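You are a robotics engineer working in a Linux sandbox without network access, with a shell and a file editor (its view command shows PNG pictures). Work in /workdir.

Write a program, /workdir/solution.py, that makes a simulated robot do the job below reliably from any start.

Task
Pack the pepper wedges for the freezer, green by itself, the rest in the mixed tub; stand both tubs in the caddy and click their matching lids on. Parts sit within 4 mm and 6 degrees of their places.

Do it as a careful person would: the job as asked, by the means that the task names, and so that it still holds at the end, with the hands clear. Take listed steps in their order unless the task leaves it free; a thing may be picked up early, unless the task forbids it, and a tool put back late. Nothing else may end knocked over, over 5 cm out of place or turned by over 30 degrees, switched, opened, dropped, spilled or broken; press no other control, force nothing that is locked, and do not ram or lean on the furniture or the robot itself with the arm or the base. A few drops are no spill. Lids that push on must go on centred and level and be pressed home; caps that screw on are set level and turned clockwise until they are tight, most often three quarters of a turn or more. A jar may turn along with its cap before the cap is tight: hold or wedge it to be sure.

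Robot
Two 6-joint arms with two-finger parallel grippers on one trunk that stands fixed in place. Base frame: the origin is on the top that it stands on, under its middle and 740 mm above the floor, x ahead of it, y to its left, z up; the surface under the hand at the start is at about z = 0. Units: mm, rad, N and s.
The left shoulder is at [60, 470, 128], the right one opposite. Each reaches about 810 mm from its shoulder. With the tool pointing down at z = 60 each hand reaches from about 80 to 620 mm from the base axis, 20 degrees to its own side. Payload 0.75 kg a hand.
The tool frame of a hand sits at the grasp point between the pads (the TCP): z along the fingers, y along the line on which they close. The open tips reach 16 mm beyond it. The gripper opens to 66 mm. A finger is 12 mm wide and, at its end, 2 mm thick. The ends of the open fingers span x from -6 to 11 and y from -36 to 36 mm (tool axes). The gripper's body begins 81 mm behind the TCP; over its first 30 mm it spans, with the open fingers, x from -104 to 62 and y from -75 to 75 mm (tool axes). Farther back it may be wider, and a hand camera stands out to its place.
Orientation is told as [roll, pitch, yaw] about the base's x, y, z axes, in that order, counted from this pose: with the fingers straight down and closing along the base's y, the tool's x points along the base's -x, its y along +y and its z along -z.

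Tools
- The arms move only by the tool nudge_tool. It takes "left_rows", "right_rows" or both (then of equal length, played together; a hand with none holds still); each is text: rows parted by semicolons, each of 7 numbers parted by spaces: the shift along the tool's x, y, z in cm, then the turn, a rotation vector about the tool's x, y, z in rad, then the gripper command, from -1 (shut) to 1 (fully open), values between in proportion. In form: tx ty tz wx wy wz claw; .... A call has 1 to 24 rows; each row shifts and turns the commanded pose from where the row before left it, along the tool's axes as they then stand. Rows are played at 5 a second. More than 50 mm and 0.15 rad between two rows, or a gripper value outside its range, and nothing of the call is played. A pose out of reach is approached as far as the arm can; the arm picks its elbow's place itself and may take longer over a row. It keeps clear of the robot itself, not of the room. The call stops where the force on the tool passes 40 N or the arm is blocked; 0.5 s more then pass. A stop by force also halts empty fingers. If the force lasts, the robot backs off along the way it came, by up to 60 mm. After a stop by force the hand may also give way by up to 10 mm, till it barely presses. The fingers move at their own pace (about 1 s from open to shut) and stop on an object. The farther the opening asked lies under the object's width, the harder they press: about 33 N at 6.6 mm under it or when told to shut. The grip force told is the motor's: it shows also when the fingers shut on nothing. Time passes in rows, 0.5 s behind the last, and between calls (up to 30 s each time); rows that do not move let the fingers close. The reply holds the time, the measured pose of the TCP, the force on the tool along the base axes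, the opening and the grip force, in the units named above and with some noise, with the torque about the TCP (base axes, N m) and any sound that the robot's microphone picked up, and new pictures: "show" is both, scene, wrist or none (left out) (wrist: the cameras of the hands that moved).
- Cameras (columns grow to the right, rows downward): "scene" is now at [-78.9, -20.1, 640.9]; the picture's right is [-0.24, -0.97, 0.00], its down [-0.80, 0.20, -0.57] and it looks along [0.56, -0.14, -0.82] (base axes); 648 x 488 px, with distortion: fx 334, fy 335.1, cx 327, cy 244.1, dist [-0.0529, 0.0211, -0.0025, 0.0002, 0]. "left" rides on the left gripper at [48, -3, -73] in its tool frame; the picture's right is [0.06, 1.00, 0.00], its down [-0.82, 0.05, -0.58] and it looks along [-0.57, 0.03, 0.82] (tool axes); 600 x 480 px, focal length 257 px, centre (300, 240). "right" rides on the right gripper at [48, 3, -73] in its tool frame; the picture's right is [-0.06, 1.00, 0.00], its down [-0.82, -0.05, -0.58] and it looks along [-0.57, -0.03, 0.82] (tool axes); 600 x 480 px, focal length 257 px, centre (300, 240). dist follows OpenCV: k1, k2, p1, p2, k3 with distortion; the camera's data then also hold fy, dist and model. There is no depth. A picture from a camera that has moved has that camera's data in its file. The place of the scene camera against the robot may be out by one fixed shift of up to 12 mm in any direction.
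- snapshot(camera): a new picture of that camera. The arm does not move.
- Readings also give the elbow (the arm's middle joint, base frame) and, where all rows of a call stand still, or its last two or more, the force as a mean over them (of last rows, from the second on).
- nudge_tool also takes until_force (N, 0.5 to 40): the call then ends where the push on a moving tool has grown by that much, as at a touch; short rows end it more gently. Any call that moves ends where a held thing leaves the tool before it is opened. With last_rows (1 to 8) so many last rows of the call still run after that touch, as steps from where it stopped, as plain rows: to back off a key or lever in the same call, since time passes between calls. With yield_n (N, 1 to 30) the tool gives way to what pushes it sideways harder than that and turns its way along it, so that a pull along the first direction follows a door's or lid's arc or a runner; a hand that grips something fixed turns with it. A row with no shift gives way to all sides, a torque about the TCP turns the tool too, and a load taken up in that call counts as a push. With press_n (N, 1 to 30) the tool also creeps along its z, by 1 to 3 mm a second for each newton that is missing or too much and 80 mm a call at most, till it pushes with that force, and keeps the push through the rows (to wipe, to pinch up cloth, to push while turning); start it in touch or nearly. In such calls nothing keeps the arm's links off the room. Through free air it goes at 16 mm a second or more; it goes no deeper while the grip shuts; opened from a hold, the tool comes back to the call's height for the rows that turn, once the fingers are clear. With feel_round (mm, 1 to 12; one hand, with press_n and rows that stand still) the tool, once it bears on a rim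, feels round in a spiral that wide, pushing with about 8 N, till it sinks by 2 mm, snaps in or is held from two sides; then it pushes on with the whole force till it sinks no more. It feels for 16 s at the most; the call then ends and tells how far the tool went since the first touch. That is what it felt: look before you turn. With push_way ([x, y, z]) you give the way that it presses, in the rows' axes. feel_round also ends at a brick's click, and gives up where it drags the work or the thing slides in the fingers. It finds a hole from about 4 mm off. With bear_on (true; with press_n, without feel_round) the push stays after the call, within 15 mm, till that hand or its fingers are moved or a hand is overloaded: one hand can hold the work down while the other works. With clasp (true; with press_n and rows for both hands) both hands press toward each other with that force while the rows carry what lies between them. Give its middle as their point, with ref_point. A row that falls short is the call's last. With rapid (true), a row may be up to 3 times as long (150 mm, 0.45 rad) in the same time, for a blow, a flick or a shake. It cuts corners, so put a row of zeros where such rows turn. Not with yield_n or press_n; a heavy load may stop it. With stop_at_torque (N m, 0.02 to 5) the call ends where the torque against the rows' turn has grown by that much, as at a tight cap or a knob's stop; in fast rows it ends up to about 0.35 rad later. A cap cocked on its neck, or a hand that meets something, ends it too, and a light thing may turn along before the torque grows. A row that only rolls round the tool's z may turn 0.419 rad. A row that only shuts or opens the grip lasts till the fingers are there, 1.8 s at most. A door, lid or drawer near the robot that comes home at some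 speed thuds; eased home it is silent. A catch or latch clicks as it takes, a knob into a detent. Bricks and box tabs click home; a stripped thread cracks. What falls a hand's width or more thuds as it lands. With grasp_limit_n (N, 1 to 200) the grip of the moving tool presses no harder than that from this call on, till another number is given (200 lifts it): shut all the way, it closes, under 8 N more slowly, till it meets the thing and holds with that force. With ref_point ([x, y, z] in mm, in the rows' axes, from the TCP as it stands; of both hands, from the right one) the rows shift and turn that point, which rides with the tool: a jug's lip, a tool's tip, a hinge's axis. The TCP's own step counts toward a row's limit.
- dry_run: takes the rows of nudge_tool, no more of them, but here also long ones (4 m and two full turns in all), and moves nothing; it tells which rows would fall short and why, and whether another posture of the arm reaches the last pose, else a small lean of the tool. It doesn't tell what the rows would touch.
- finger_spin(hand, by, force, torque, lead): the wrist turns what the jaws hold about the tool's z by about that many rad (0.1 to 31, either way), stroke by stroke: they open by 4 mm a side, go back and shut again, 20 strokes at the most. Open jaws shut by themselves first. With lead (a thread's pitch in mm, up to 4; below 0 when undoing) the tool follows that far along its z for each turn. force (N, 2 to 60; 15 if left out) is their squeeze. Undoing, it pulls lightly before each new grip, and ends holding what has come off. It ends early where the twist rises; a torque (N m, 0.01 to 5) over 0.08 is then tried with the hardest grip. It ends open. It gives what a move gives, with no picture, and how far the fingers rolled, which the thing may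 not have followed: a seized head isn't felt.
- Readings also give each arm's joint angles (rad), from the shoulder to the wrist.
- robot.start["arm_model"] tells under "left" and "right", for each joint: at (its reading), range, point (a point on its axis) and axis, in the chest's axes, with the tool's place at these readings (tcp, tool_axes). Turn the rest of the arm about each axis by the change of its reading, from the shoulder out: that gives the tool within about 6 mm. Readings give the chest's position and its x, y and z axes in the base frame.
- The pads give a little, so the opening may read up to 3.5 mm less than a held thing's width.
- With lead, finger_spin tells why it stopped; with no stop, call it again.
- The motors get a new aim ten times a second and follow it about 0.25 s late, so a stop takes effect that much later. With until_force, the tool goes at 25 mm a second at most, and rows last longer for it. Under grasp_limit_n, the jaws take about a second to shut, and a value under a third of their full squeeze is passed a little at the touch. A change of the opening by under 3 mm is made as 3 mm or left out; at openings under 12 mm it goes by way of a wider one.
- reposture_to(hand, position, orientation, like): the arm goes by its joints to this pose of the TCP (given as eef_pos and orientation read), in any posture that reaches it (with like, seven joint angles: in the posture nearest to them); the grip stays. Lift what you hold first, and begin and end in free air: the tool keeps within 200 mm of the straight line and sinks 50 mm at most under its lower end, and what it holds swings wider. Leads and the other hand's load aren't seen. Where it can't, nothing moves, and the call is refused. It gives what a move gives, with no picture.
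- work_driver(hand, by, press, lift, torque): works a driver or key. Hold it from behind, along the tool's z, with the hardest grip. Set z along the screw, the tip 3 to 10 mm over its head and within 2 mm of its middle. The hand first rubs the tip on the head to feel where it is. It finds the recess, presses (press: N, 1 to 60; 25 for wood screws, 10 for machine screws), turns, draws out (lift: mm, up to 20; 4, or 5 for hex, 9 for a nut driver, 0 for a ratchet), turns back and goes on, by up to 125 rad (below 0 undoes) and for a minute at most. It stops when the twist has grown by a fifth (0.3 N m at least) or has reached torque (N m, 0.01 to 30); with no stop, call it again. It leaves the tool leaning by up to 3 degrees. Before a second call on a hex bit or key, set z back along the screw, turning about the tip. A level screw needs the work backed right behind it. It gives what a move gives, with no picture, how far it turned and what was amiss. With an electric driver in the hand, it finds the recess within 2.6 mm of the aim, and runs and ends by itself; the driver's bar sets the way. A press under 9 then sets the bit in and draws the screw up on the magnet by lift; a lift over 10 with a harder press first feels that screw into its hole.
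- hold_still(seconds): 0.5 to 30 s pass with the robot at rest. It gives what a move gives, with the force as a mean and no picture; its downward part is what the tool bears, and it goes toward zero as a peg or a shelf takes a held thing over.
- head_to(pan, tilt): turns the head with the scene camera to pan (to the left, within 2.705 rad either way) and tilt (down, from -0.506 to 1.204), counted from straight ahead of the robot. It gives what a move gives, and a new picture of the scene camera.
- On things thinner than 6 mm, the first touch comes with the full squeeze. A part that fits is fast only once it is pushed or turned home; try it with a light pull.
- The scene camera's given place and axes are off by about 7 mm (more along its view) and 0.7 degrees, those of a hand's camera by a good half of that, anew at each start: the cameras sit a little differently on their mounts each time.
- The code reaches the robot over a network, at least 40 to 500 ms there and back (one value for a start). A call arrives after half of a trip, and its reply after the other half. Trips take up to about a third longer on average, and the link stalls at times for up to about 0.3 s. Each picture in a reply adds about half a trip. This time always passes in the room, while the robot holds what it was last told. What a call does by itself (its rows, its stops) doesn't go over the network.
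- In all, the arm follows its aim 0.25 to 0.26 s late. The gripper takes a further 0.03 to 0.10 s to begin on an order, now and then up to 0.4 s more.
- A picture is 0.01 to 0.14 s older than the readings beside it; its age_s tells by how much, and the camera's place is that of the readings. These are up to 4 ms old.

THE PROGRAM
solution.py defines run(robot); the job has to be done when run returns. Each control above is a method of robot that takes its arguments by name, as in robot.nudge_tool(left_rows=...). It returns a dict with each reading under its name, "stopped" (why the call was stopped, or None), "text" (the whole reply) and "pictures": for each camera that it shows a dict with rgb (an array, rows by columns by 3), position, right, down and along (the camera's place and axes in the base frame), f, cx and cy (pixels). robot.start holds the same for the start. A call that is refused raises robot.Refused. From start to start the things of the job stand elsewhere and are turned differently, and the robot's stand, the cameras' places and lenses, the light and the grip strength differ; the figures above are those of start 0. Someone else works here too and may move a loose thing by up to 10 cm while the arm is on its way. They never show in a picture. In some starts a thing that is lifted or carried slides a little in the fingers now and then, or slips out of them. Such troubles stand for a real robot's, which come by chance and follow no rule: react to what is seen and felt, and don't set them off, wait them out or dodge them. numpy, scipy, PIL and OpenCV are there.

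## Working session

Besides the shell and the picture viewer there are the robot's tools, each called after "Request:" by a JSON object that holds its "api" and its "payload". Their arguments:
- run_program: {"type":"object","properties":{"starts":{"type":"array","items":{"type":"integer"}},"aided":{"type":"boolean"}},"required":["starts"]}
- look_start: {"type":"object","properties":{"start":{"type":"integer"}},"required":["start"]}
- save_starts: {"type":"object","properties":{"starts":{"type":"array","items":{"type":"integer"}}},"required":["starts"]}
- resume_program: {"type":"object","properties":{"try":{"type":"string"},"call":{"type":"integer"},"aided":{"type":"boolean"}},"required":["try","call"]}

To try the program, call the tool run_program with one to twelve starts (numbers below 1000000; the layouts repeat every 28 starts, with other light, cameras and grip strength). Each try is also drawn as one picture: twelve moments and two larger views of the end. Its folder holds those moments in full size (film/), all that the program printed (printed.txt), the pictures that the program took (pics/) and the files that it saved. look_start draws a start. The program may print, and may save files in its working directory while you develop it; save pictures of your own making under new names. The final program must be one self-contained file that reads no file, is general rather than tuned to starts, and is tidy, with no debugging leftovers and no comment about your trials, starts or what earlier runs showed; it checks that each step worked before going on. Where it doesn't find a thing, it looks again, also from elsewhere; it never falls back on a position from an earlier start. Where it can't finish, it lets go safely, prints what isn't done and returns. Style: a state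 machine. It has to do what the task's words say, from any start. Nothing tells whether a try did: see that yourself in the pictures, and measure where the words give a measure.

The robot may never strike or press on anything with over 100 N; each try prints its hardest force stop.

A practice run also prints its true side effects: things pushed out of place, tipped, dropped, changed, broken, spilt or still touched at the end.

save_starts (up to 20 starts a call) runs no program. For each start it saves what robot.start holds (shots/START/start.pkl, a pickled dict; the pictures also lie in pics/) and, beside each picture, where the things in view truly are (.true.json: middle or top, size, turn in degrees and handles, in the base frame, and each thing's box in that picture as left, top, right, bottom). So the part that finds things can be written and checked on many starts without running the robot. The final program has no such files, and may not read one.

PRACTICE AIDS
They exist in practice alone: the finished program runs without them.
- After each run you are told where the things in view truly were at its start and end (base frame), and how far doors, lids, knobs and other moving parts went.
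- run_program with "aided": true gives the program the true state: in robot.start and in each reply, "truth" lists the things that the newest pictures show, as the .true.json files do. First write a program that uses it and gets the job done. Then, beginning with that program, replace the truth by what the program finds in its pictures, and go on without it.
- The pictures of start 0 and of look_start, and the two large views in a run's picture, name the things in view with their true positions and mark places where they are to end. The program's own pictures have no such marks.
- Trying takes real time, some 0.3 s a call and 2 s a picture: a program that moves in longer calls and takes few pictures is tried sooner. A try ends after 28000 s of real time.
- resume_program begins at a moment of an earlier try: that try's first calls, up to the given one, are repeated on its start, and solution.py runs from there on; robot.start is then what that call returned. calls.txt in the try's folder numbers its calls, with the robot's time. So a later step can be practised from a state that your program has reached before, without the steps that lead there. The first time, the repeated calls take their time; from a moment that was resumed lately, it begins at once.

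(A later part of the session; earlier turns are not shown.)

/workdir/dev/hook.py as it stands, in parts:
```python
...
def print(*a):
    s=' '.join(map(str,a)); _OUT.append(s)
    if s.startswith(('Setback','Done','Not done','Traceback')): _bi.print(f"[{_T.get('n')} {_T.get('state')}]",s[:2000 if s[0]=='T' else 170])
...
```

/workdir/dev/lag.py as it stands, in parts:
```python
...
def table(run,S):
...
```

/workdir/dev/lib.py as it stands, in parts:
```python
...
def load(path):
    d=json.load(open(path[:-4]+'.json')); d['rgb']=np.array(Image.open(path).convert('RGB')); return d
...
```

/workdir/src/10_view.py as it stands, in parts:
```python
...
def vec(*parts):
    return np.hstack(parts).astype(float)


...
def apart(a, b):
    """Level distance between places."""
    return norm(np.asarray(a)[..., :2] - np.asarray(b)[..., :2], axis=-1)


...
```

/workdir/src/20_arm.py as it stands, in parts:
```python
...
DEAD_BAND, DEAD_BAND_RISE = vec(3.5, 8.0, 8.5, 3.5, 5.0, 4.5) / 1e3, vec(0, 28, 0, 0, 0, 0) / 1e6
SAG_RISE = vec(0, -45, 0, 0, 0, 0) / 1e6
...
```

View /workdir/tmp/a.png

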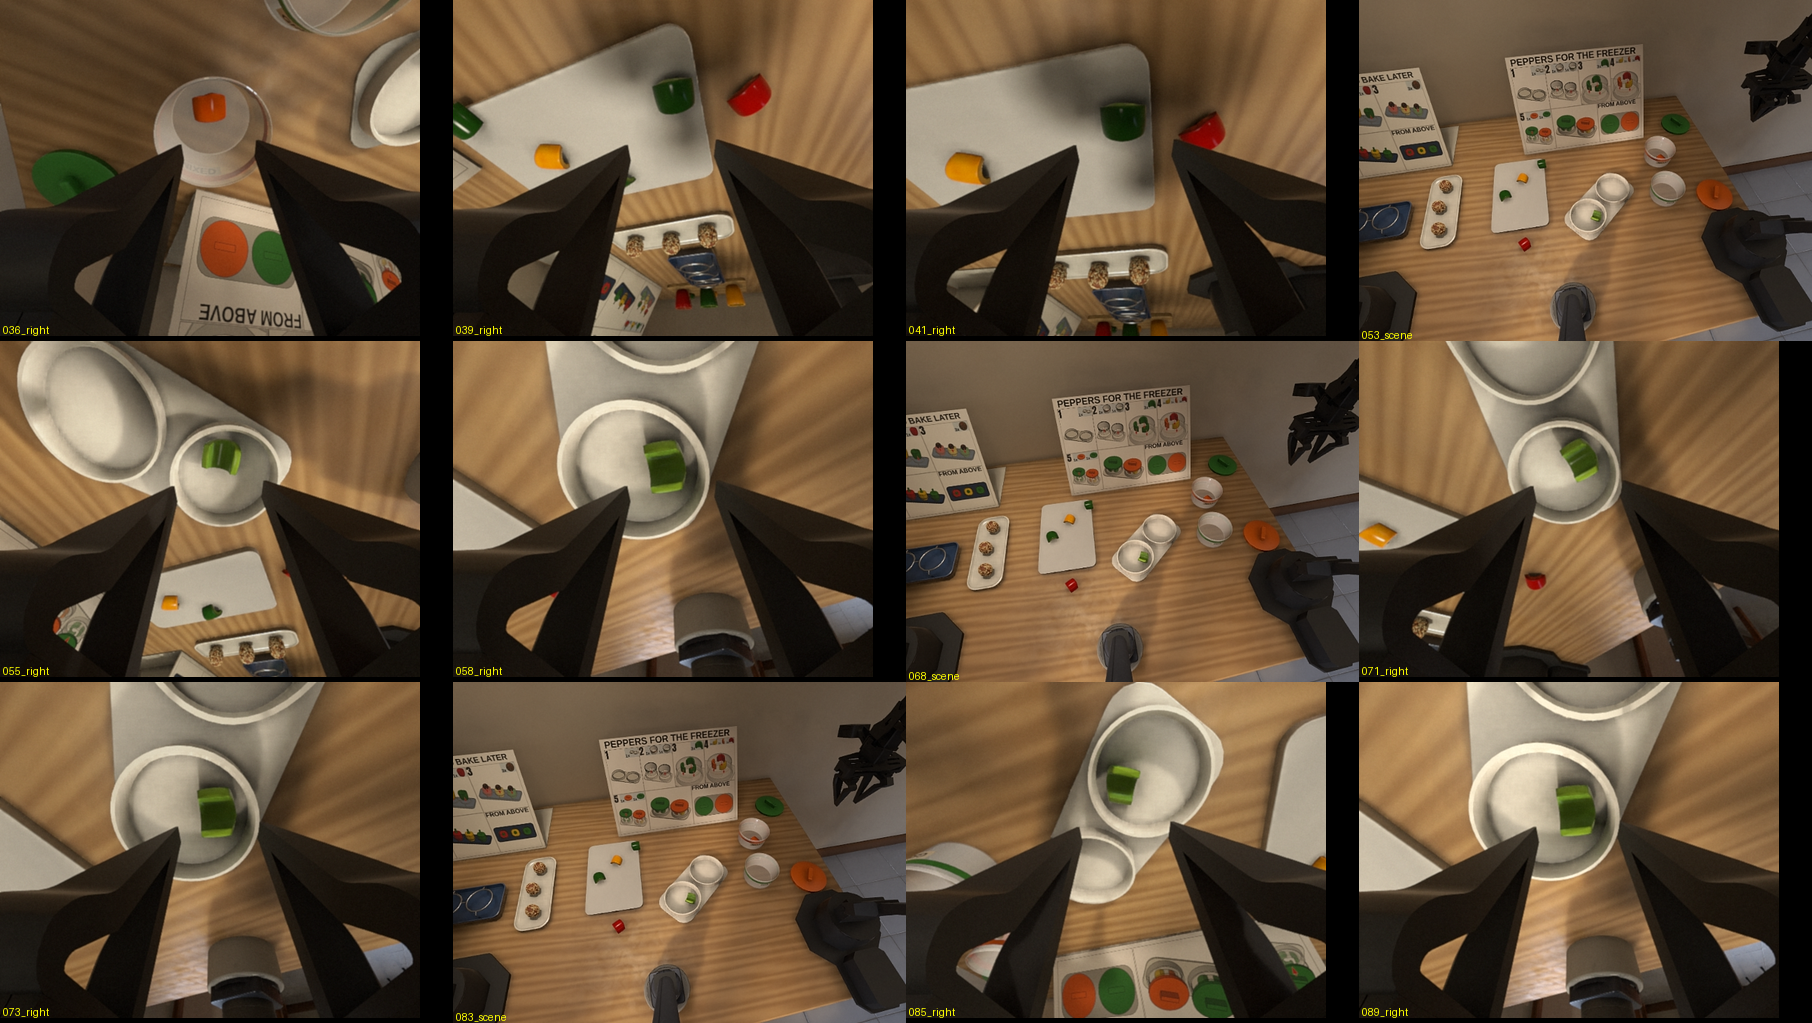

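```bash
cd /workdir; cat dev/lag.py; grep -h "grip (0, 6)" runs/016*/trace.txt | awk '{print $4}' | sort -n | tr '\n' ' '; echo; awk '/^\[(2[0-9]|3[0-9])\]/{p=1} p' runs/016_start13/trace.txt | head -45 | cut -c1-190
```

```text
from lib import *
class FakeRobot:
    def __init__(s,start): s.start=start
def table(run,S):
    start=pickle.load(open(f'shots/{S}/start.pkl','rb')); log=pickle.load(open(f'runs/{run}/log.pkl','rb'))
    link=Link(FakeRobot(start)); A={s:Arm(link,s) for s in('left','right')}; cmd={s:A[s].read_pose for s in A}; q={s:A[s].joints() for s in A}; qc=dict(q); out=[]
    for e in log:
        if e['name']!='nudge_tool': continue
        side='left' if 'left_rows' in e['args'] else 'right'; a=A[side]; link.now=e['reply']
        if e['reply']['stopped'] or 'press_n' in e['args']: break
        path=[qc[side]]
        for r in e['args'][side+'_rows'].split(';'):
            r=np.array(r.split(),float); cmd[side]=cmd[side]*Pose(r[:3]*10,turn(r[3:6])); path.append(a.inverse(cmd[side],path[-1]))
        q1=a.joints(); J=a.forward(q1)[1]; tau=J[:3].T@vec(a.reading('force'))/1000+J[3:].T@vec(a.reading('torque'))
        out.append(dict(n=e['n'],side=side,path=np.array(path),q0=q[side],q1=q1,tau=tau,J=J,f=e.get('follow'),t=e['reply']['t'],raw=vec(a.reading('joint angles'))[a.used])); q[side]=q1; qc[side]=path[-1]
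    return out
if __name__=='__main__':
    np.set_printoptions(precision=1)
    for o in table('014_start0',0):
        if o['side']=='right': print('%3d %2d'%(o['n'],len(o['path'])-1),'dc',' '.join('%5.0f'%v for v in 1000*(o['path'][-1]-o['path'][0])),'| lag',' '.join('%5.1f'%v for v in 1000*(o['path'][-1]-o['q1'])),'| tau',' '.join('%5.2f'%v for v in o['tau']))
24.9 25.0 25.2 25.2 25.2 25.2 25.2 25.3 25.3 25.3 25.4 25.4 25.5 25.5 25.5 25.5 25.5 25.7 25.7 25.7 25.7 25.7 25.7 25.7 25.7 25.7 25.7 25.7 25.7 25.7 25.8 25.8 25.8 25.8 25.8 25.8 25.8 25.9 25.9 25.9 25.9 25.9 25.9 25.9 25.9 25.9 25.9 25.9 26.0 26.0 26.2 26.4 26.4 27.3 30.4 31.1 32.5 32.6 32.6 32.9 33.1 33.2 
[23] t=47 drop_wedge right 
     24 to [  86.8 -231.7  125. ] 2 miss [-4.5  0.1  1.3] 0.2 lean 12 tw -0.1 F [4.0, 10.0, -0.8]
     level tilt [0.4 1.5 0. ] rise 1.4 trust 4 merit 0.47
     sight green tub True [  88.9 -232.6   -0.1] [ 0.9 -4.6] merit 0.47 
     26 to [  90.3 -241.3   81.7] 1 miss [-1.5 -0.3 -1.6] 0.7 lean 11 tw -0.1 F [-1.2, 0.5, 6.2]
     27 to [  83.  -239.4   44.4] 1 miss [-1.7  0.2 -0.6] 0.3 lean 11 tw -0.1 F [0.8, 0.8, 5.6]
     grip (34.1,) 33.9
     29 to [  97.  -243.5  122.7] 1 miss [ 1.3 -0.5  1. ] 0.8 lean 12 tw -0.1 F [-0.9, 2.6, -8.1]
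     level tilt [0.2 1.8 0. ] rise 1.2 trust 8 merit 0.59
     sight green tub True [  88.1 -232.5    0. ] [ 0.1 -4.5] merit 0.59 
[30] t=60 pick_wedge right ('mixed', array([266.8,  70.6,  16.9]))
     31 to [266.8  70.6 105. ] 2 miss [-0.6 -1.5  0.2] 0.5 lean 11 tw -0.0 F [-8.0, -19.1, -3.4]
     level tilt [-0.4 -0.5  0. ] rise 0.5 trust 13 merit 0.66
     wedge [268.6  76.5  16.9] axis z 0.0 crown z 1.0 misfit 0.6 (array([ 3.6, -0.5, -1.1]), [10.0, 25.0])
     33 to [267.1  70.5  72.6] 2 miss [1.2 0.9 1.9] 0.2 lean 9 tw -0.2 F [-5.6, -13.8, -0.3]
     level tilt [ 0.1 -0.5  0. ] rise -0.1 trust 11 merit 0.72
     wedge [268.1  76.3  19.9] axis z 0.3 crown z 1.0 misfit 0.4 (array([ 3.1, -0.7,  1.9]), [10.0, 25.0])
     35 to [267.5  73.3  51.8] 1 miss [ 0.5  1.3 -3.1] 0.3 lean 9 tw -0.2 F [1.3, 1.6, 4.6]
     36 to [268.4  75.8  35. ] 1 miss [-0.3 -0.8 -6.3] 0.4 lean 9 tw -0.2 F [1.9, 2.1, 7.0]
     37 to [268.7  76.4  31.1] 1 miss [-0.1  0.7  1.2] 0.1 lean 9 tw -0.2 F [-7.6, -19.9, -1.2]
     grip (0, 6) 27.3
   ! 39 nudge_tool stopped in row 4 (right hand): the held thing left the tool; the commanded pose is now the measured one None
Setback: the right hand stopped in row 4 (right hand): the held thing left the tool; the commanded pose is now the measured one
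[39] t=76 recover right 
     grip (0,) 0.0
     grip (8.0,) 8.1
     42 to [267.4  71.9  94.5] 1 miss [-0.7 -1.1  0.7] 0.2 lean 9 tw -0.2 F [4.9, 12.5, -1.3]
[42] t=81 survey right 
     43 to [ 280. -490.  260.] 2 miss [-0.2  0.9 -3.3] 0.6 lean 0 tw 0.1 F [-7.0, 2.0, -7.2]
     wedges [('m', 422, 190, 5), ('g', 315, 236, 3), ('m', 267, 81, 3), ('m', 233, 236, 3), ('g', 172, 92, 1)] leaflets [array([484.6, 537.1]), array([ 473.7, -121.3])]
[44] t=86 pick_wedge left ('mixed', array([422.3, 190.4,  12. ]))
     45 to [422.3 190.4 105. ] 2 miss [ 0.5  1.9 -1.4] 0.5 lean 0 tw -0.0 F [-12.5, 9.9, -2.6]
     wedge [427.7 189.6   6.9] axis z 0.0 crown z 1.0 misfit 0.3 (array([-0.3, -0.4, -1.1]), [0.0, 15.0])
     47 to [430.7 190.1  62.5] 3 miss [-1.   0.8 -1.9] 0.3 lean 0 tw 0.8 F [2.4, -2.0, 5.2]
     wedge [426.9 192.1   9.9] axis z 0.3 crown z 1.0 misfit 0.5 (array([-1.1,  2.1,  1.9]), [0.0, 15.0])
     49 to [429.9 192.3  41.5] 1 miss [-1.6  0.9 -1.6] 0.3 lean 0 tw 0.7 F [2.1, -2.6, 5.3]
     50 to [429.9 192.3  24.5] 1 miss [-0.2  1.3 -2.3] 0.4 lean 0 tw 0.7 F [0.0, -0.3, 4.9]
     51 to [429.9 192.3  20.5] 1 miss [-0.3  0.7 -1.3] 0.5 lean 0 tw 0.7 F [0.9, -1.2, 4.9]
     grip (0, 6) 25.8
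     53 to [429.7 193.1  47.7] 1 miss [ 1.  -0.9  0.7] 0.1 lean 0 tw 0.7 F [1.5, -1.4, -8.1]
[53] t=103 relay_wedge left 
     54 to [250.    0.   45.5] 3 miss [ 0.2  0.9 -1.5] 0.6 lean 0 tw -0.8 F [1.6, -2.5, 5.1]
     55 to [250.    0.   24.5] 1 miss [ 0.   0.2 -1.8] 0.5 lean 0 tw -0.8 F [0.1, -2.8, 5.5]
     56 to [250.    0.   20.5] 1 miss [ 0.6  0.5 -0.4] 0.3 lean 0 tw -0.8 F [1.3, -4.7, 5.3]
     grip (33.8,) 33.6
```

```bash
cd /workdir && cat > dev/lag2.py <<'E'
from lag import *
np.set_printoptions(precision=1)
run,S,a,b=sys.argv[1],int(sys.argv[2]),int(sys.argv[3]),int(sys.argv[4])
for o in table(run,S):
    if o['side']=='right' and a<=o['n']<=b:
        f=o['f']
        print('%3d %2d'%(o['n'],len(o['path'])-1),'dc',' '.join('%5.0f'%v for v in 1000*(o['path'][-1]-o['path'][0])),'| dq',' '.join('%5.0f'%v for v in 1000*(o['q1']-o['q0'])),'| lag',' '.join('%5.1f'%v for v in 1000*(o['path'][-1]-o['q1'])),'| tau',' '.join('%5.2f'%v for v in o['tau'][:4]),f and (f[1],f[3]-f[1]))
E
cd dev; cd ..; PYTHONPATH=dev python3 dev/lag2.py 016_start2 2 9 38; PYTHONPATH=dev python3 dev/lag2.py 016_start13 13 24 38
```

```text
Traceback (most recent call last):
  File "/workdir/dev/lag2.py", line 1, in <module>
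    from lag import *
  File "/workdir/dev/lag.py", line 1, in <module>
    from lib import *
  File "/workdir/dev/lib.py", line 4, in <module>
    for _f in sorted(glob.glob('/workdir/src/[0-9]*.py')): exec(compile(open(_f).read(),_f,'exec'))
                                                           ~~~~^^^^^^^^^^^^^^^^^^^^^^^^^^^^^^^^^^^^
  File "/workdir/src/00_head.py", line 4, in <module>
    import cv2
ModuleNotFoundError: No module named 'cv2'
Traceback (most recent call last):
  File "/workdir/dev/lag2.py", line 1, in <module>
    from lag import *
  File "/workdir/dev/lag.py", line 1, in <module>
    from lib import *
  File "/workdir/dev/lib.py", line 4, in <module>
    for _f in sorted(glob.glob('/workdir/src/[0-9]*.py')): exec(compile(open(_f).read(),_f,'exec'))
                                                           ~~~~^^^^^^^^^^^^^^^^^^^^^^^^^^^^^^^^^^^^
  File "/workdir/src/00_head.py", line 4, in <module>
    import cv2
ModuleNotFoundError: No module named 'cv2'
```

```bash
cd /workdir && python3 dev/lag2.py 016_start2 2 9 38; python3 dev/lag2.py 016_start13 13 24 38
```

```text
  9  8 dc  -392  -562   596    20   -75   -24 | dq  -389  -545   577    24   -77   -30 | lag  -0.7 -12.5   6.6   2.0   6.3   1.3 | tau  0.17 -0.48 -3.76  0.14 (array([ 243.1, -316.1,  135. ]), array([ 1.5,  0.3, -0.6]))
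 11  7 dc  -333   390  -383    35    22   -12 | dq  -331   365  -369    36    29   -14 | lag  -2.9  12.6  -7.8   1.1  -0.8   2.8 | tau  0.19  0.98  4.24 -0.17 (array([ 382.9, -342.1,  135. ]), array([-0.5,  0.5,  0.4]))
 13  8 dc  -488  -486    20     5   436   -91 | dq  -498  -457    18    17   434   -92 | lag   6.5 -16.1  -5.7 -11.7   1.8   3.1 | tau  0.24  1.56  1.79  0.02 (array([ 280., -490.,  260.]), array([0.9, 1.9, 1.2]))
 15 16 dc  1266  1172  -961   -32  -367   121 | dq  1270  1158  -964   -56  -364   130 | lag   3.1  -1.4  -2.3  12.2  -1.1  -6.8 | tau -0.35  3.34  6.85 -0.26 (array([307. ,  50.5, 105. ]), array([ 1.1, -1.3, -3.5]))
 17  3 dc    -1    80   -44    19    50    85 | dq     0    82   -47    20    49    75 | lag   1.6  -3.6   0.6  12.1  -0.4   3.7 | tau  0.33  2.86  6.29 -0.08 (array([303.9,  48.7,  71.7]), array([-0.6, -0. , -3.7]))
 19  3 dc     2    18    48   -11   -59     3 | dq     0    17    32    -4   -49     1 | lag   3.9  -2.8  17.2   4.9 -10.3   5.5 | tau -0.58 -2.93 -2.47 -0.07 (array([304.1,  49.9,  50.8]), array([ 0.4, -0.6, -3.4]))
 20  5 dc     1    22    20     0   -42     0 | dq     2    19    23    -1   -42     2 | lag   3.0  -0.4  14.8   6.0  -9.9   3.9 | tau -0.10 -2.71 -2.37  0.08 (array([304.9,  51.4,  33.9]), array([-0.9, -0.7, -3.9]))
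 21  2 dc     0     0     0     0     0     0 | dq     4     5     0    -6     0    10 | lag  -0.6  -5.8  14.3  11.6 -10.1  -6.3 | tau  0.04 -2.31 -0.97  0.19 None
 22  6 dc    -1   -66   -71    -1    90     4 | dq    -1   -26   -61    -0    86    -1 | lag  -1.4 -45.5   4.1  11.3  -5.6  -1.4 | tau -0.56  3.47  1.66 -0.15 (array([302.8,  50.5,  56.7]), array([ 0.3, -0.1,  2.8]))
 23 18 dc  -810  -738  1004    48  -148  -156 | dq  -816  -764  1004    65  -161  -163 | lag   4.6 -19.7   3.2  -6.0   7.0   6.2 | tau  0.25 -0.28 -4.33  0.24 (array([ 393.6, -343.4,  125. ]), array([-0.6, -2.2, -1.6]))
 25  6 dc     7    48   138   -14  -150     2 | dq     6    18   134    -8  -139     0 | lag   5.5  10.7   6.8 -11.9  -3.5   7.9 | tau -0.42 -1.71 -1.99 -0.03 (array([ 379.8, -351. ,   83. ]), array([-2.1, -0. , -2.6]))
 26  6 dc     0    68    59     2  -127   -19 | dq     6    70    57    -5  -124    -7 | lag  -0.3   9.4   8.7  -4.3  -6.6  -4.8 | tau -0.20 -1.64 -1.40 -0.08 (array([ 379.8, -351. ,   45. ]), array([-2.6, -0.1, -2.7]))
 27  2 dc     0     0     0     0     0     0 | dq     3     1     2    -2    -4    -1 | lag  -2.8   8.7   6.5  -2.1  -2.7  -3.4 | tau -0.56 -1.75 -2.02 -0.04 None
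 28  9 dc     5  -156  -156   -17   278    32 | dq     1  -126  -141   -11   272    22 | lag   1.3 -21.4  -8.3  -7.6   2.8   7.3 | tau -0.13  2.52  2.13 -0.09 (array([ 377.6, -349.9,  121.5]), array([-1. , -0.7, -0.4]))
 30 14 dc   918   723 -1000   -12    98    45 | dq   918   694  -990   -31    93    60 | lag   1.6   8.2 -18.3  11.2   7.8  -8.2 | tau  0.31  2.47  5.97 -0.02 (array([240.1,  80.1, 105. ]), array([ 0. , -2.5, -3.6]))
 32  5 dc    11    80   -54    -6    55  -135 | dq    10    89   -70    -3    65  -140 | lag   3.0  -0.7  -2.2   8.8  -1.4  -2.9 | tau  0.20  1.85  5.09 -0.07 (array([233.7,  77.5,  71.7]), array([1.3, 1.1, 0.1]))
 34  5 dc     2    23    44     4   -57     6 | dq     2    28    21     1   -47    -2 | lag   2.6  -5.5  20.9  11.7 -11.1   5.2 | tau -0.15 -3.01 -2.56 -0.01 (array([234.1,  79. ,  50.8]), array([ 0.4,  2.6, -0.9]))
 35  5 dc    -2    22    39     2   -48     3 | dq     0    12    57     0   -60     7 | lag   0.2   4.1   3.7  13.3   0.8   1.6 | tau -0.12 -3.15 -2.61  0.05 (array([234.6,  80.6,  33.9]), array([-1.2, -2.1, -7.7]))
 36  3 dc    -2     2   -13     1     3    -9 | dq     0     0     1     0    -1    -0 | lag  -2.3   5.6 -10.5  14.2   4.9  -7.5 | tau  0.08  2.40  5.80 -0.16 (array([234.7,  81. ,  29.9]), array([-1.3, -2.5, -4.2]))
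 37  2 dc     0     0     0     0     0     0 | dq     0     1    -3     2     1    -1 | lag  -2.4   4.4  -7.1  11.8   4.3  -7.0 | tau  0.74 -0.95  0.98  0.16 None
 38  6 dc    -1   -69   -57    -3    81    10 | dq    -1   -22   -60     0    84     0 | lag  -2.3 -42.8  -4.0   9.1   0.5   2.6 | tau  0.42  3.76  2.30  0.13 (array([233.1,  79.3,  56.1]), array([ 0.3, -0.3, -0.5]))
 24 17 dc   218 -1139  1409   210   -96   -69 | dq   230 -1169  1400   198   -99   -53 | lag -10.0  -8.7   7.4  17.6   6.7 -12.3 | tau -0.74 -0.13 -3.33 -0.22 (array([  86.8, -231.7,  125. ]), array([-4.5,  0.1,  1.3]))
 26  6 dc   -33    76   121     9  -170   -75 | dq   -38    56   125    19  -166   -76 | lag  -5.6  11.9   3.0   7.5   2.8 -11.1 | tau  0.38 -1.09 -1.32  0.37 (array([  90.3, -241.3,   81.7]), array([-1.5, -0.3, -1.6]))
 27  6 dc    41    91    69    29  -162   -20 | dq    38    89    67    27  -162   -20 | lag  -2.5  13.9   5.2   9.8   2.9 -10.9 | tau -0.07 -1.04 -1.37  0.07 (array([  83. , -239.4,   44.4]), array([-1.7,  0.2, -0.6]))
 28  2 dc     0     0     0     0     0     0 | dq     0     1    -1    -0     2     1 | lag  -2.6  13.0   6.1   9.9   1.0 -11.5 | tau -0.18  0.41  1.48 -0.24 None
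 29  9 dc   -78  -193  -177   -56   339    34 | dq   -77  -176  -159   -54   328    28 | lag  -3.9  -4.5 -12.6   7.1  11.9  -5.3 | tau  0.17  1.48  1.30  0.17 (array([  97. , -243.5,  122.7]), array([ 1.3, -0.5,  1. ]))
 31 11 dc   -29  1107 -1395  -196   114    15 | dq   -26  1085 -1381  -199   110    18 | lag  -6.4  17.7 -26.9  10.0  15.0  -8.2 | tau  0.37  2.25  5.40  0.17 (array([266.8,  70.6, 105. ]), array([-0.6, -1.5,  0.2]))
 33  5 dc     9    59   -19   -16    -0   249 | dq     2    68   -42   -12    19   239 | lag   1.0   8.4  -3.6   6.0  -4.0   2.3 | tau  0.20  1.10  3.63 -0.04 (array([267.1,  70.5,  72.6]), array([1.2, 0.9, 1.9]))
 35  5 dc     5    32    31    -5   -53     5 | dq     5    36    17    -7   -47     6 | lag   0.9   4.5  10.3   7.8  -9.4   0.6 | tau -0.35 -2.51 -1.65 -0.04 (array([267.5,  73.3,  51.8]), array([ 0.5,  1.3, -3.1]))
 36  5 dc    -1    27    20     4   -39    -5 | dq     1    21    28    -2   -48     1 | lag  -1.1  10.9   2.2  14.1  -0.4  -6.1 | tau -0.64 -3.93 -2.53 -0.26 (array([268.4,  75.8,  35. ]), array([-0.3, -0.8, -6.3]))
 37  3 dc    -3    -7   -16     4     1    -4 | dq    -0    -0   -11     3     3    -2 | lag  -3.8   4.2  -2.8  15.2  -2.3  -7.4 | tau -0.02  2.44  5.54 -0.07 (array([268.7,  76.4,  31.1]), array([-0.1,  0.7,  1.2]))
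 38  2 dc     0     0     0     0     0     0 | dq    -2     3    -8    10     4    -3 | lag  -1.8   0.9   5.2   5.7  -5.9  -4.2 | tau  0.49 -0.04  2.33  0.06 None
```

```bash
cd /workdir && cat > dev/zmiss.py <<'E'
from lib import *
rows=[]
for run in sys.argv[1:]:
    log=pickle.load(open(run+'/log.pkl','rb')); prev={}
    for e in log:
        f=e.get('follow')
        if not f: continue
        side,g,gR,p,R,b=f; sh=vec(60,470 if side=='left' else -470)
        dz=g[2]-b[2]; lat=apart(g,b); reach=apart(g-100*gR[:,2],sh)
        n=len(e['args'][side+'_rows'].split(';'))
        if dz<0 and lat<15: rows.append((reach,dz,n,p[2]-g[2],apart(p,g),prev.get(side,0),int(run.split('start')[1]),g[2]))
        prev[side]=p[2]-g[2]
r=np.array(rows)
for lo,hi in((0,300),(300,400),(400,480),(480,520),(520,550),(550,700)):
    for a,b in((0,5),(5,12),(12,24),(24,60)):
        m=(r[:,0]>=lo)&(r[:,0]<hi)&(-r[:,1]>=a)&(-r[:,1]<b)&(r[:,3]<5)
        if m.sum()>1: print(lo,hi,'step',a,b,'n',m.sum(),'z miss mean %.1f sd %.1f min %.1f max %.1f lat %.1f'%(r[m,3].mean(),r[m,3].std(),r[m,3].min(),r[m,3].max(),r[m,4].mean()))
for s in set(r[:,6]):
    m=(r[:,6]==s)&(r[:,0]>480)&(-r[:,1]>12)&(r[:,3]<5); print(s,m.sum(),r[m,3].mean().round(1),r[m,3].std().round(1))
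m=(r[:,0]>480)&(-r[:,1]>12)&(r[:,3]<5); print(np.polyfit(r[m,5],r[m,3],1))
E
python3 dev/zmiss.py runs/016*
```

```text
0 300 step 0 5 n 11 z miss mean -1.2 sd 0.5 min -2.5 max -0.4 lat 1.1
0 300 step 12 24 n 25 z miss mean -0.9 sd 0.9 min -2.5 max 0.6 lat 1.4
0 300 step 24 60 n 25 z miss mean -1.1 sd 0.6 min -2.0 max 0.1 lat 1.5
300 400 step 0 5 n 27 z miss mean -1.3 sd 0.9 min -3.4 max 1.6 lat 0.9
300 400 step 5 12 n 7 z miss mean -1.7 sd 1.3 min -3.5 max 0.8 lat 1.1
300 400 step 12 24 n 60 z miss mean -1.5 sd 1.3 min -4.4 max 1.2 lat 1.2
300 400 step 24 60 n 36 z miss mean -1.2 sd 1.0 min -3.2 max 0.9 lat 1.4
400 480 step 0 5 n 30 z miss mean -1.6 sd 1.0 min -4.4 max -0.0 lat 1.0
400 480 step 5 12 n 8 z miss mean -2.0 sd 1.9 min -6.4 max -0.4 lat 0.7
400 480 step 12 24 n 43 z miss mean -1.9 sd 1.6 min -5.2 max 5.0 lat 1.2
400 480 step 24 60 n 27 z miss mean -1.3 sd 1.7 min -6.4 max 1.6 lat 1.4
480 520 step 0 5 n 19 z miss mean -1.4 sd 1.1 min -3.9 max 0.8 lat 0.9
480 520 step 5 12 n 2 z miss mean -0.8 sd 1.6 min -2.4 max 0.7 lat 0.8
480 520 step 12 24 n 44 z miss mean -1.8 sd 1.7 min -5.8 max 3.4 lat 1.0
480 520 step 24 60 n 16 z miss mean -1.3 sd 1.7 min -5.0 max 1.2 lat 1.3
520 550 step 0 5 n 8 z miss mean -1.5 sd 1.0 min -3.1 max -0.4 lat 0.9
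520 550 step 5 12 n 3 z miss mean -1.9 sd 0.2 min -2.3 max -1.7 lat 0.8
520 550 step 12 24 n 30 z miss mean -2.7 sd 2.0 min -7.6 max 0.8 lat 1.2
520 550 step 24 60 n 13 z miss mean -1.6 sd 1.7 min -4.7 max 0.8 lat 1.3
550 700 step 0 5 n 7 z miss mean -1.0 sd 1.7 min -2.9 max 2.3 lat 1.1
550 700 step 5 12 n 3 z miss mean -3.9 sd 2.9 min -8.0 max -1.8 lat 0.6
550 700 step 12 24 n 27 z miss mean -3.1 sd 2.4 min -7.7 max 1.6 lat 1.4
550 700 step 24 60 n 14 z miss mean -1.3 sd 2.2 min -5.3 max 1.9 lat 1.6
0.0 24 -1.6 1.6
2.0 31 -2.5 2.0
4.0 29 -2.1 2.4
13.0 24 -2.2 1.9
17.0 17 -2.2 2.0
20.0 19 -2.0 2.4
[ 0.4  -1.66]
```

```bash
cd /workdir && cat > dev/lag3.py <<'E'
from lag import *
T=[]
for run in sys.argv[1:]:
    S=int(run.split('start')[1])%28
    for o in table(run[5:],S):
        if o['f'] is None: continue
        o['S']=S; T.append(o)
np.set_printoptions(precision=1)
for side in('right','left'):
  for j in range(6):
    for sg in (1,-1):
        X=[];Y=[];SS=[]
        for o in T:
            if o['side']!=side: continue
            p=o['path'][:,j]; k=max(0,len(p)-5)
            if sg*(p[-1]-p[k])>0.012 and sg*(o['q1'][j]-o['q0'][j])>0.008 and (sg*np.diff(p[k:])>-1e-3).all():
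                g,gR=o['f'][1:3]; reach=apart(g-100*gR[:,2],vec(60,470 if side=='left' else -470))
                X.append([1,(reach-400)/100]);Y.append(1000*(p[-1]-o['q1'][j]));SS.append(o['S'])
        if len(X)<8: continue
        X,Y,SS=map(np.array,(X,Y,SS)); c=np.linalg.lstsq(X,Y,rcond=None)[0]; r=Y-X@c
        model=1000*(sg*(DEAD_BAND[j]+DEAD_BAND_RISE[j]*400)+SAG_RISE[j]*400),1e5*(sg*DEAD_BAND_RISE[j]+SAG_RISE[j])
        print(side,j,sg,len(X),'fit',c,'model',np.array(model),'sd %.1f'%r.std(),'by run',np.array([r[SS==s].mean() for s in sorted(set(SS))]))
E
python3 dev/lag3.py runs/016*
```

```text
right 0 1 51 fit [0.5 0.9] model [3.5 0. ] sd 3.2 by run [-0.6  0.7  2.2 -1.9  1.4 -2.5]
right 0 -1 63 fit [-5.4 -3.9] model [-3.5  0. ] sd 8.2 by run [-3.   4.1  4.1  3.3 -4.3  0.6]
right 1 1 186 fit [ 7.9 -3.4] model [ 1.2 -1.7] sd 5.1 by run [ 2.  -1.8  2.7  3.6 -4.  -1.3]
right 1 -1 105 fit [-28. -10.] model [-37.2  -7.3] sd 4.1 by run [ 0.8  0.3  0.1  3.9 -2.5  0.4]
right 2 1 166 fit [8.7 2.4] model [8.5 0. ] sd 5.9 by run [-3.4  0.   0.8  0.  -0.8  3.6]
right 2 -1 122 fit [-7.8  2.9] model [-8.5  0. ] sd 6.4 by run [-3.2 -0.6 -0.2 -1.   2.3  1.9]
right 3 1 14 fit [ 8.5 -0.2] model [3.5 0. ] sd 5.2 by run [ -0.3  -1.8   0.7   3.3   0.1 -10.2]
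right 3 -1 8 fit [ 6.1 -0.3] model [-3.5  0. ] sd 6.6 by run [-5.5 -1.7  5.3  5.6]
right 4 1 106 fit [ 3.7 -2.1] model [5. 0.] sd 4.5 by run [ 1.8 -1.7 -0.6  3.  -0.8 -0.4]
right 4 -1 161 fit [-3.9 -2.6] model [-5.  0.] sd 4.7 by run [ 1.6  0.7 -0.2  0.6  0.  -1.6]
right 5 1 39 fit [-1.1  1.4] model [4.5 0. ] sd 5.9 by run [ 0.2  2.6  2.6  2.5 -5.3  1.2]
right 5 -1 65 fit [-4.4 -2.3] model [-4.5  0. ] sd 7.9 by run [-2.2  6.1  4.8  1.5 -2.7 -1.6]
left 0 1 20 fit [ 2.8 -1.9] model [3.5 0. ] sd 2.7 by run [ 0.1 -0.4  0.7 -2.7  0.4 -0.2]
left 0 -1 27 fit [  7.  -10.7] model [-3.5  0. ] sd 5.8 by run [ 2.7  4.9 -0.8  6.6  3.2 -5.1]
left 1 1 84 fit [17.9 -3.2] model [ 1.2 -1.7] sd 4.2 by run [ 2.1  8.3 -3.3 -0.1  2.2 -0.4]
left 1 -1 49 fit [-21.1  -7.6] model [-37.2  -7.3] sd 3.2 by run [ 2.1 -1.3 -1.3 -1.   2.7 -1. ]
left 2 1 69 fit [6.7 1.5] model [8.5 0. ] sd 5.1 by run [-0.6  2.   0.3 -1.1]
left 2 -1 48 fit [-10.2   1.4] model [-8.5  0. ] sd 6.3 by run [ -1.8 -16.2   1.5  -2.5  -4.1   2.9]
left 4 1 51 fit [ 4.  -1.8] model [5. 0.] sd 4.4 by run [ 1.3 -3.7 -1.  -1.3  4.6 -1.5]
left 4 -1 79 fit [-3.4 -2.2] model [-5.  0.] sd 4.3 by run [ 1.2 -0.2  0.5 -1. ]
left 5 1 30 fit [2.3 1.8] model [4.5 0. ] sd 4.5 by run [-3.2  2.7  4.1 -0.8]
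left 5 -1 26 fit [  3.5 -10.5] model [-4.5  0. ] sd 6.8 by run [-0.8  5.9 -0.3  7.7 -2.7 -2. ]
```

```bash
cd /workdir && cat > dev/jumps.py <<'E'
"""Things that changed place by over 12 mm while no hand held or touched them."""
from lib import *
for run in sys.argv[1:]:
    log=pickle.load(open(run+'/log.pkl','rb')); last={}; near={}
    for e in log:
        r=e['reply']
        if 'left_eef_pos' in r: now=r
        for k,(n,p) in last.items():
            if any(apart(now[s+'_eef_pos'],p)<62 and now[s+'_eef_pos'][2]<p[2]+45 for s in('left','right')): near[k]=e['n']
        for t in r.get('truth') or []:
            if any(w in t['name'] for w in('leaflet','rice','cored')): continue
            p=vec(t['centre']); c=[k for k in last if k[0]==t['name']]
            many={'tub lid':2,'green pepper wedge':3}.get(t['name'],1)
            k=min(c,key=lambda k:norm(last[k][1]-p),default=None)
            if k is None or (len(c)<many and norm(last[k][1]-p)>30): k=(t['name'],len(c))
            elif norm(last[k][1]-p)>12 and near.get(k,-1)<last[k][0] and t['name']!='green pepper wedge' and not('wedge' in t['name'] and any('tub' in q[0] and apart(last[q][1],p)<45 for q in last)): print(run,last[k][0],e['n'],e['state'],k,last[k][1],p)
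            last[k]=(e['n'],p)
E
python3 dev/jumps.py runs/016* runs/015* runs/014* | head -40
```

```text
runs/016_start0 180 181 set_tub ('green pepper tub', 0) [ 154. -273.   56.] [ 222. -121.   67.]
runs/016_start0 202 203 set_tub ('mixed pepper tub', 0) [ 326. -270.   58.] [ 111. -114.   67.]
runs/016_start0 248 249 press_lid ('tub lid', 1) [ 235. -458.   13.] [ 225. -117.   87.]
runs/016_start0 276 276 press_lid ('tub lid', 1) [ 222. -118.   65.] [ 107. -120.   89.]
runs/016_start0 288 288 press_lid ('tub lid', 1) [ 221. -120.   65.] [ 106. -121.   65.]
runs/016_start0 288 289 check_lid ('tub lid', 1) [ 106. -121.   65.] [ 221. -120.   65.]
runs/016_start0 289 289 check_lid ('tub lid', 1) [ 221. -120.   65.] [ 106. -121.   65.]
runs/016_start0 289 290 check_lid ('tub lid', 1) [ 106. -121.   65.] [ 221. -120.   65.]
runs/016_start0 290 290 check_lid ('tub lid', 1) [ 221. -120.   65.] [ 106. -121.   65.]
runs/016_start0 290 291 survey ('tub lid', 1) [ 106. -121.   65.] [ 221. -120.   65.]
runs/016_start0 291 291 survey ('tub lid', 1) [ 221. -120.   65.] [ 106. -121.   65.]
runs/016_start0 291 292 survey ('tub lid', 1) [ 106. -121.   65.] [ 221. -120.   65.]
runs/016_start0 292 292 survey ('tub lid', 1) [ 221. -120.   65.] [ 106. -121.   65.]
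runs/016_start13 192 193 set_tub ('green pepper tub', 0) [  87. -230.   59.] [265. -94.  64.]
runs/016_start13 214 215 set_tub ('mixed pepper tub', 0) [ 241. -304.   58.] [ 372. -127.   96.]
runs/016_start13 237 238 set_tub ('mixed pepper tub', 0) [ 307. -221.   57.] [ 374. -119.   68.]
runs/016_start13 259 260 set_tub ('mixed pepper tub', 0) [ 306. -224.   58.] [ 374. -118.   77.]
runs/016_start13 282 283 set_tub ('mixed pepper tub', 0) [ 309. -218.   57.] [ 376. -120.   62.]
runs/016_start13 304 305 set_tub ('mixed pepper tub', 0) [ 307. -220.   57.] [ 375. -120.   66.]
runs/016_start13 328 329 set_tub ('mixed pepper tub', 0) [ 308. -218.   58.] [ 377. -119.   68.]
runs/016_start13 351 352 press_lid ('tub lid', 1) [ 230. -467.   13.] [263. -91.  85.]
runs/016_start13 380 380 press_lid ('tub lid', 1) [268. -90.  65.] [ 379. -120.   91.]
runs/016_start13 391 391 check_lid ('tub lid', 1) [268. -92.  65.] [ 378. -123.   65.]
runs/016_start13 391 392 check_lid ('tub lid', 1) [ 378. -123.   65.] [268. -92.  65.]
runs/016_start13 392 392 check_lid ('tub lid', 1) [268. -92.  65.] [ 378. -123.   65.]
runs/016_start13 392 393 survey ('tub lid', 1) [ 378. -123.   65.] [268. -92.  65.]
runs/016_start13 393 393 survey ('tub lid', 1) [268. -92.  65.] [ 378. -123.   65.]
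runs/016_start13 393 394 survey ('tub lid', 1) [ 378. -123.   65.] [268. -92.  65.]
runs/016_start13 394 394 survey ('tub lid', 1) [268. -92.  65.] [ 378. -123.   65.]
runs/016_start17 157 158 set_tub ('green pepper tub', 0) [ 247. -325.   58.] [377. -97.  60.]
runs/016_start17 180 181 set_tub ('mixed pepper tub', 0) [ 445. -388.   59.] [ 372. -215.   69.]
runs/016_start17 202 203 set_tub ('mixed pepper tub', 0) [ 410. -332.   58.] [ 371. -215.   67.]
runs/016_start17 223 224 set_tub ('mixed pepper tub', 0) [ 406. -330.   58.] [ 372. -216.   68.]
runs/016_start17 245 246 set_tub ('mixed pepper tub', 0) [ 406. -331.   60.] [ 369. -217.   62.]
runs/016_start17 267 268 set_tub ('mixed pepper tub', 0) [ 407. -330.   57.] [ 371. -216.   66.]
runs/016_start17 289 290 set_tub ('mixed pepper tub', 0) [ 404. -329.   59.] [ 369. -216.   68.]
runs/016_start17 311 312 press_lid ('tub lid', 1) [ 249. -483.   13.] [ 395. -417.   81.]
runs/016_start17 312 312 press_lid ('tub lid', 1) [ 395. -417.   81.] [ 249. -483.   13.]
runs/016_start17 312 313 press_lid ('tub lid', 1) [ 249. -483.   13.] [ 384. -103.   81.]
runs/016_start17 341 341 press_lid ('tub lid', 1) [379. -97.  65.] [ 377. -215.   88.]Traceback (most recent call last):
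  File "/workdir/dev/jumps.py", line 16, in <module>
    elif norm(last[k][1]-p)>12 and near.get(k,-1)<last[k][0] and t['name']!='green pepper wedge' and not('wedge' in t['name'] and any('tub' in q[0] and apart(last[q][1],p)<45 for q in last)): print(run,last[k][0],e['n'],e['state'],k,last[k][1],p)
                                                                                                                                                                                                                            ~^^^^^^^^^
KeyError: 'state'
```

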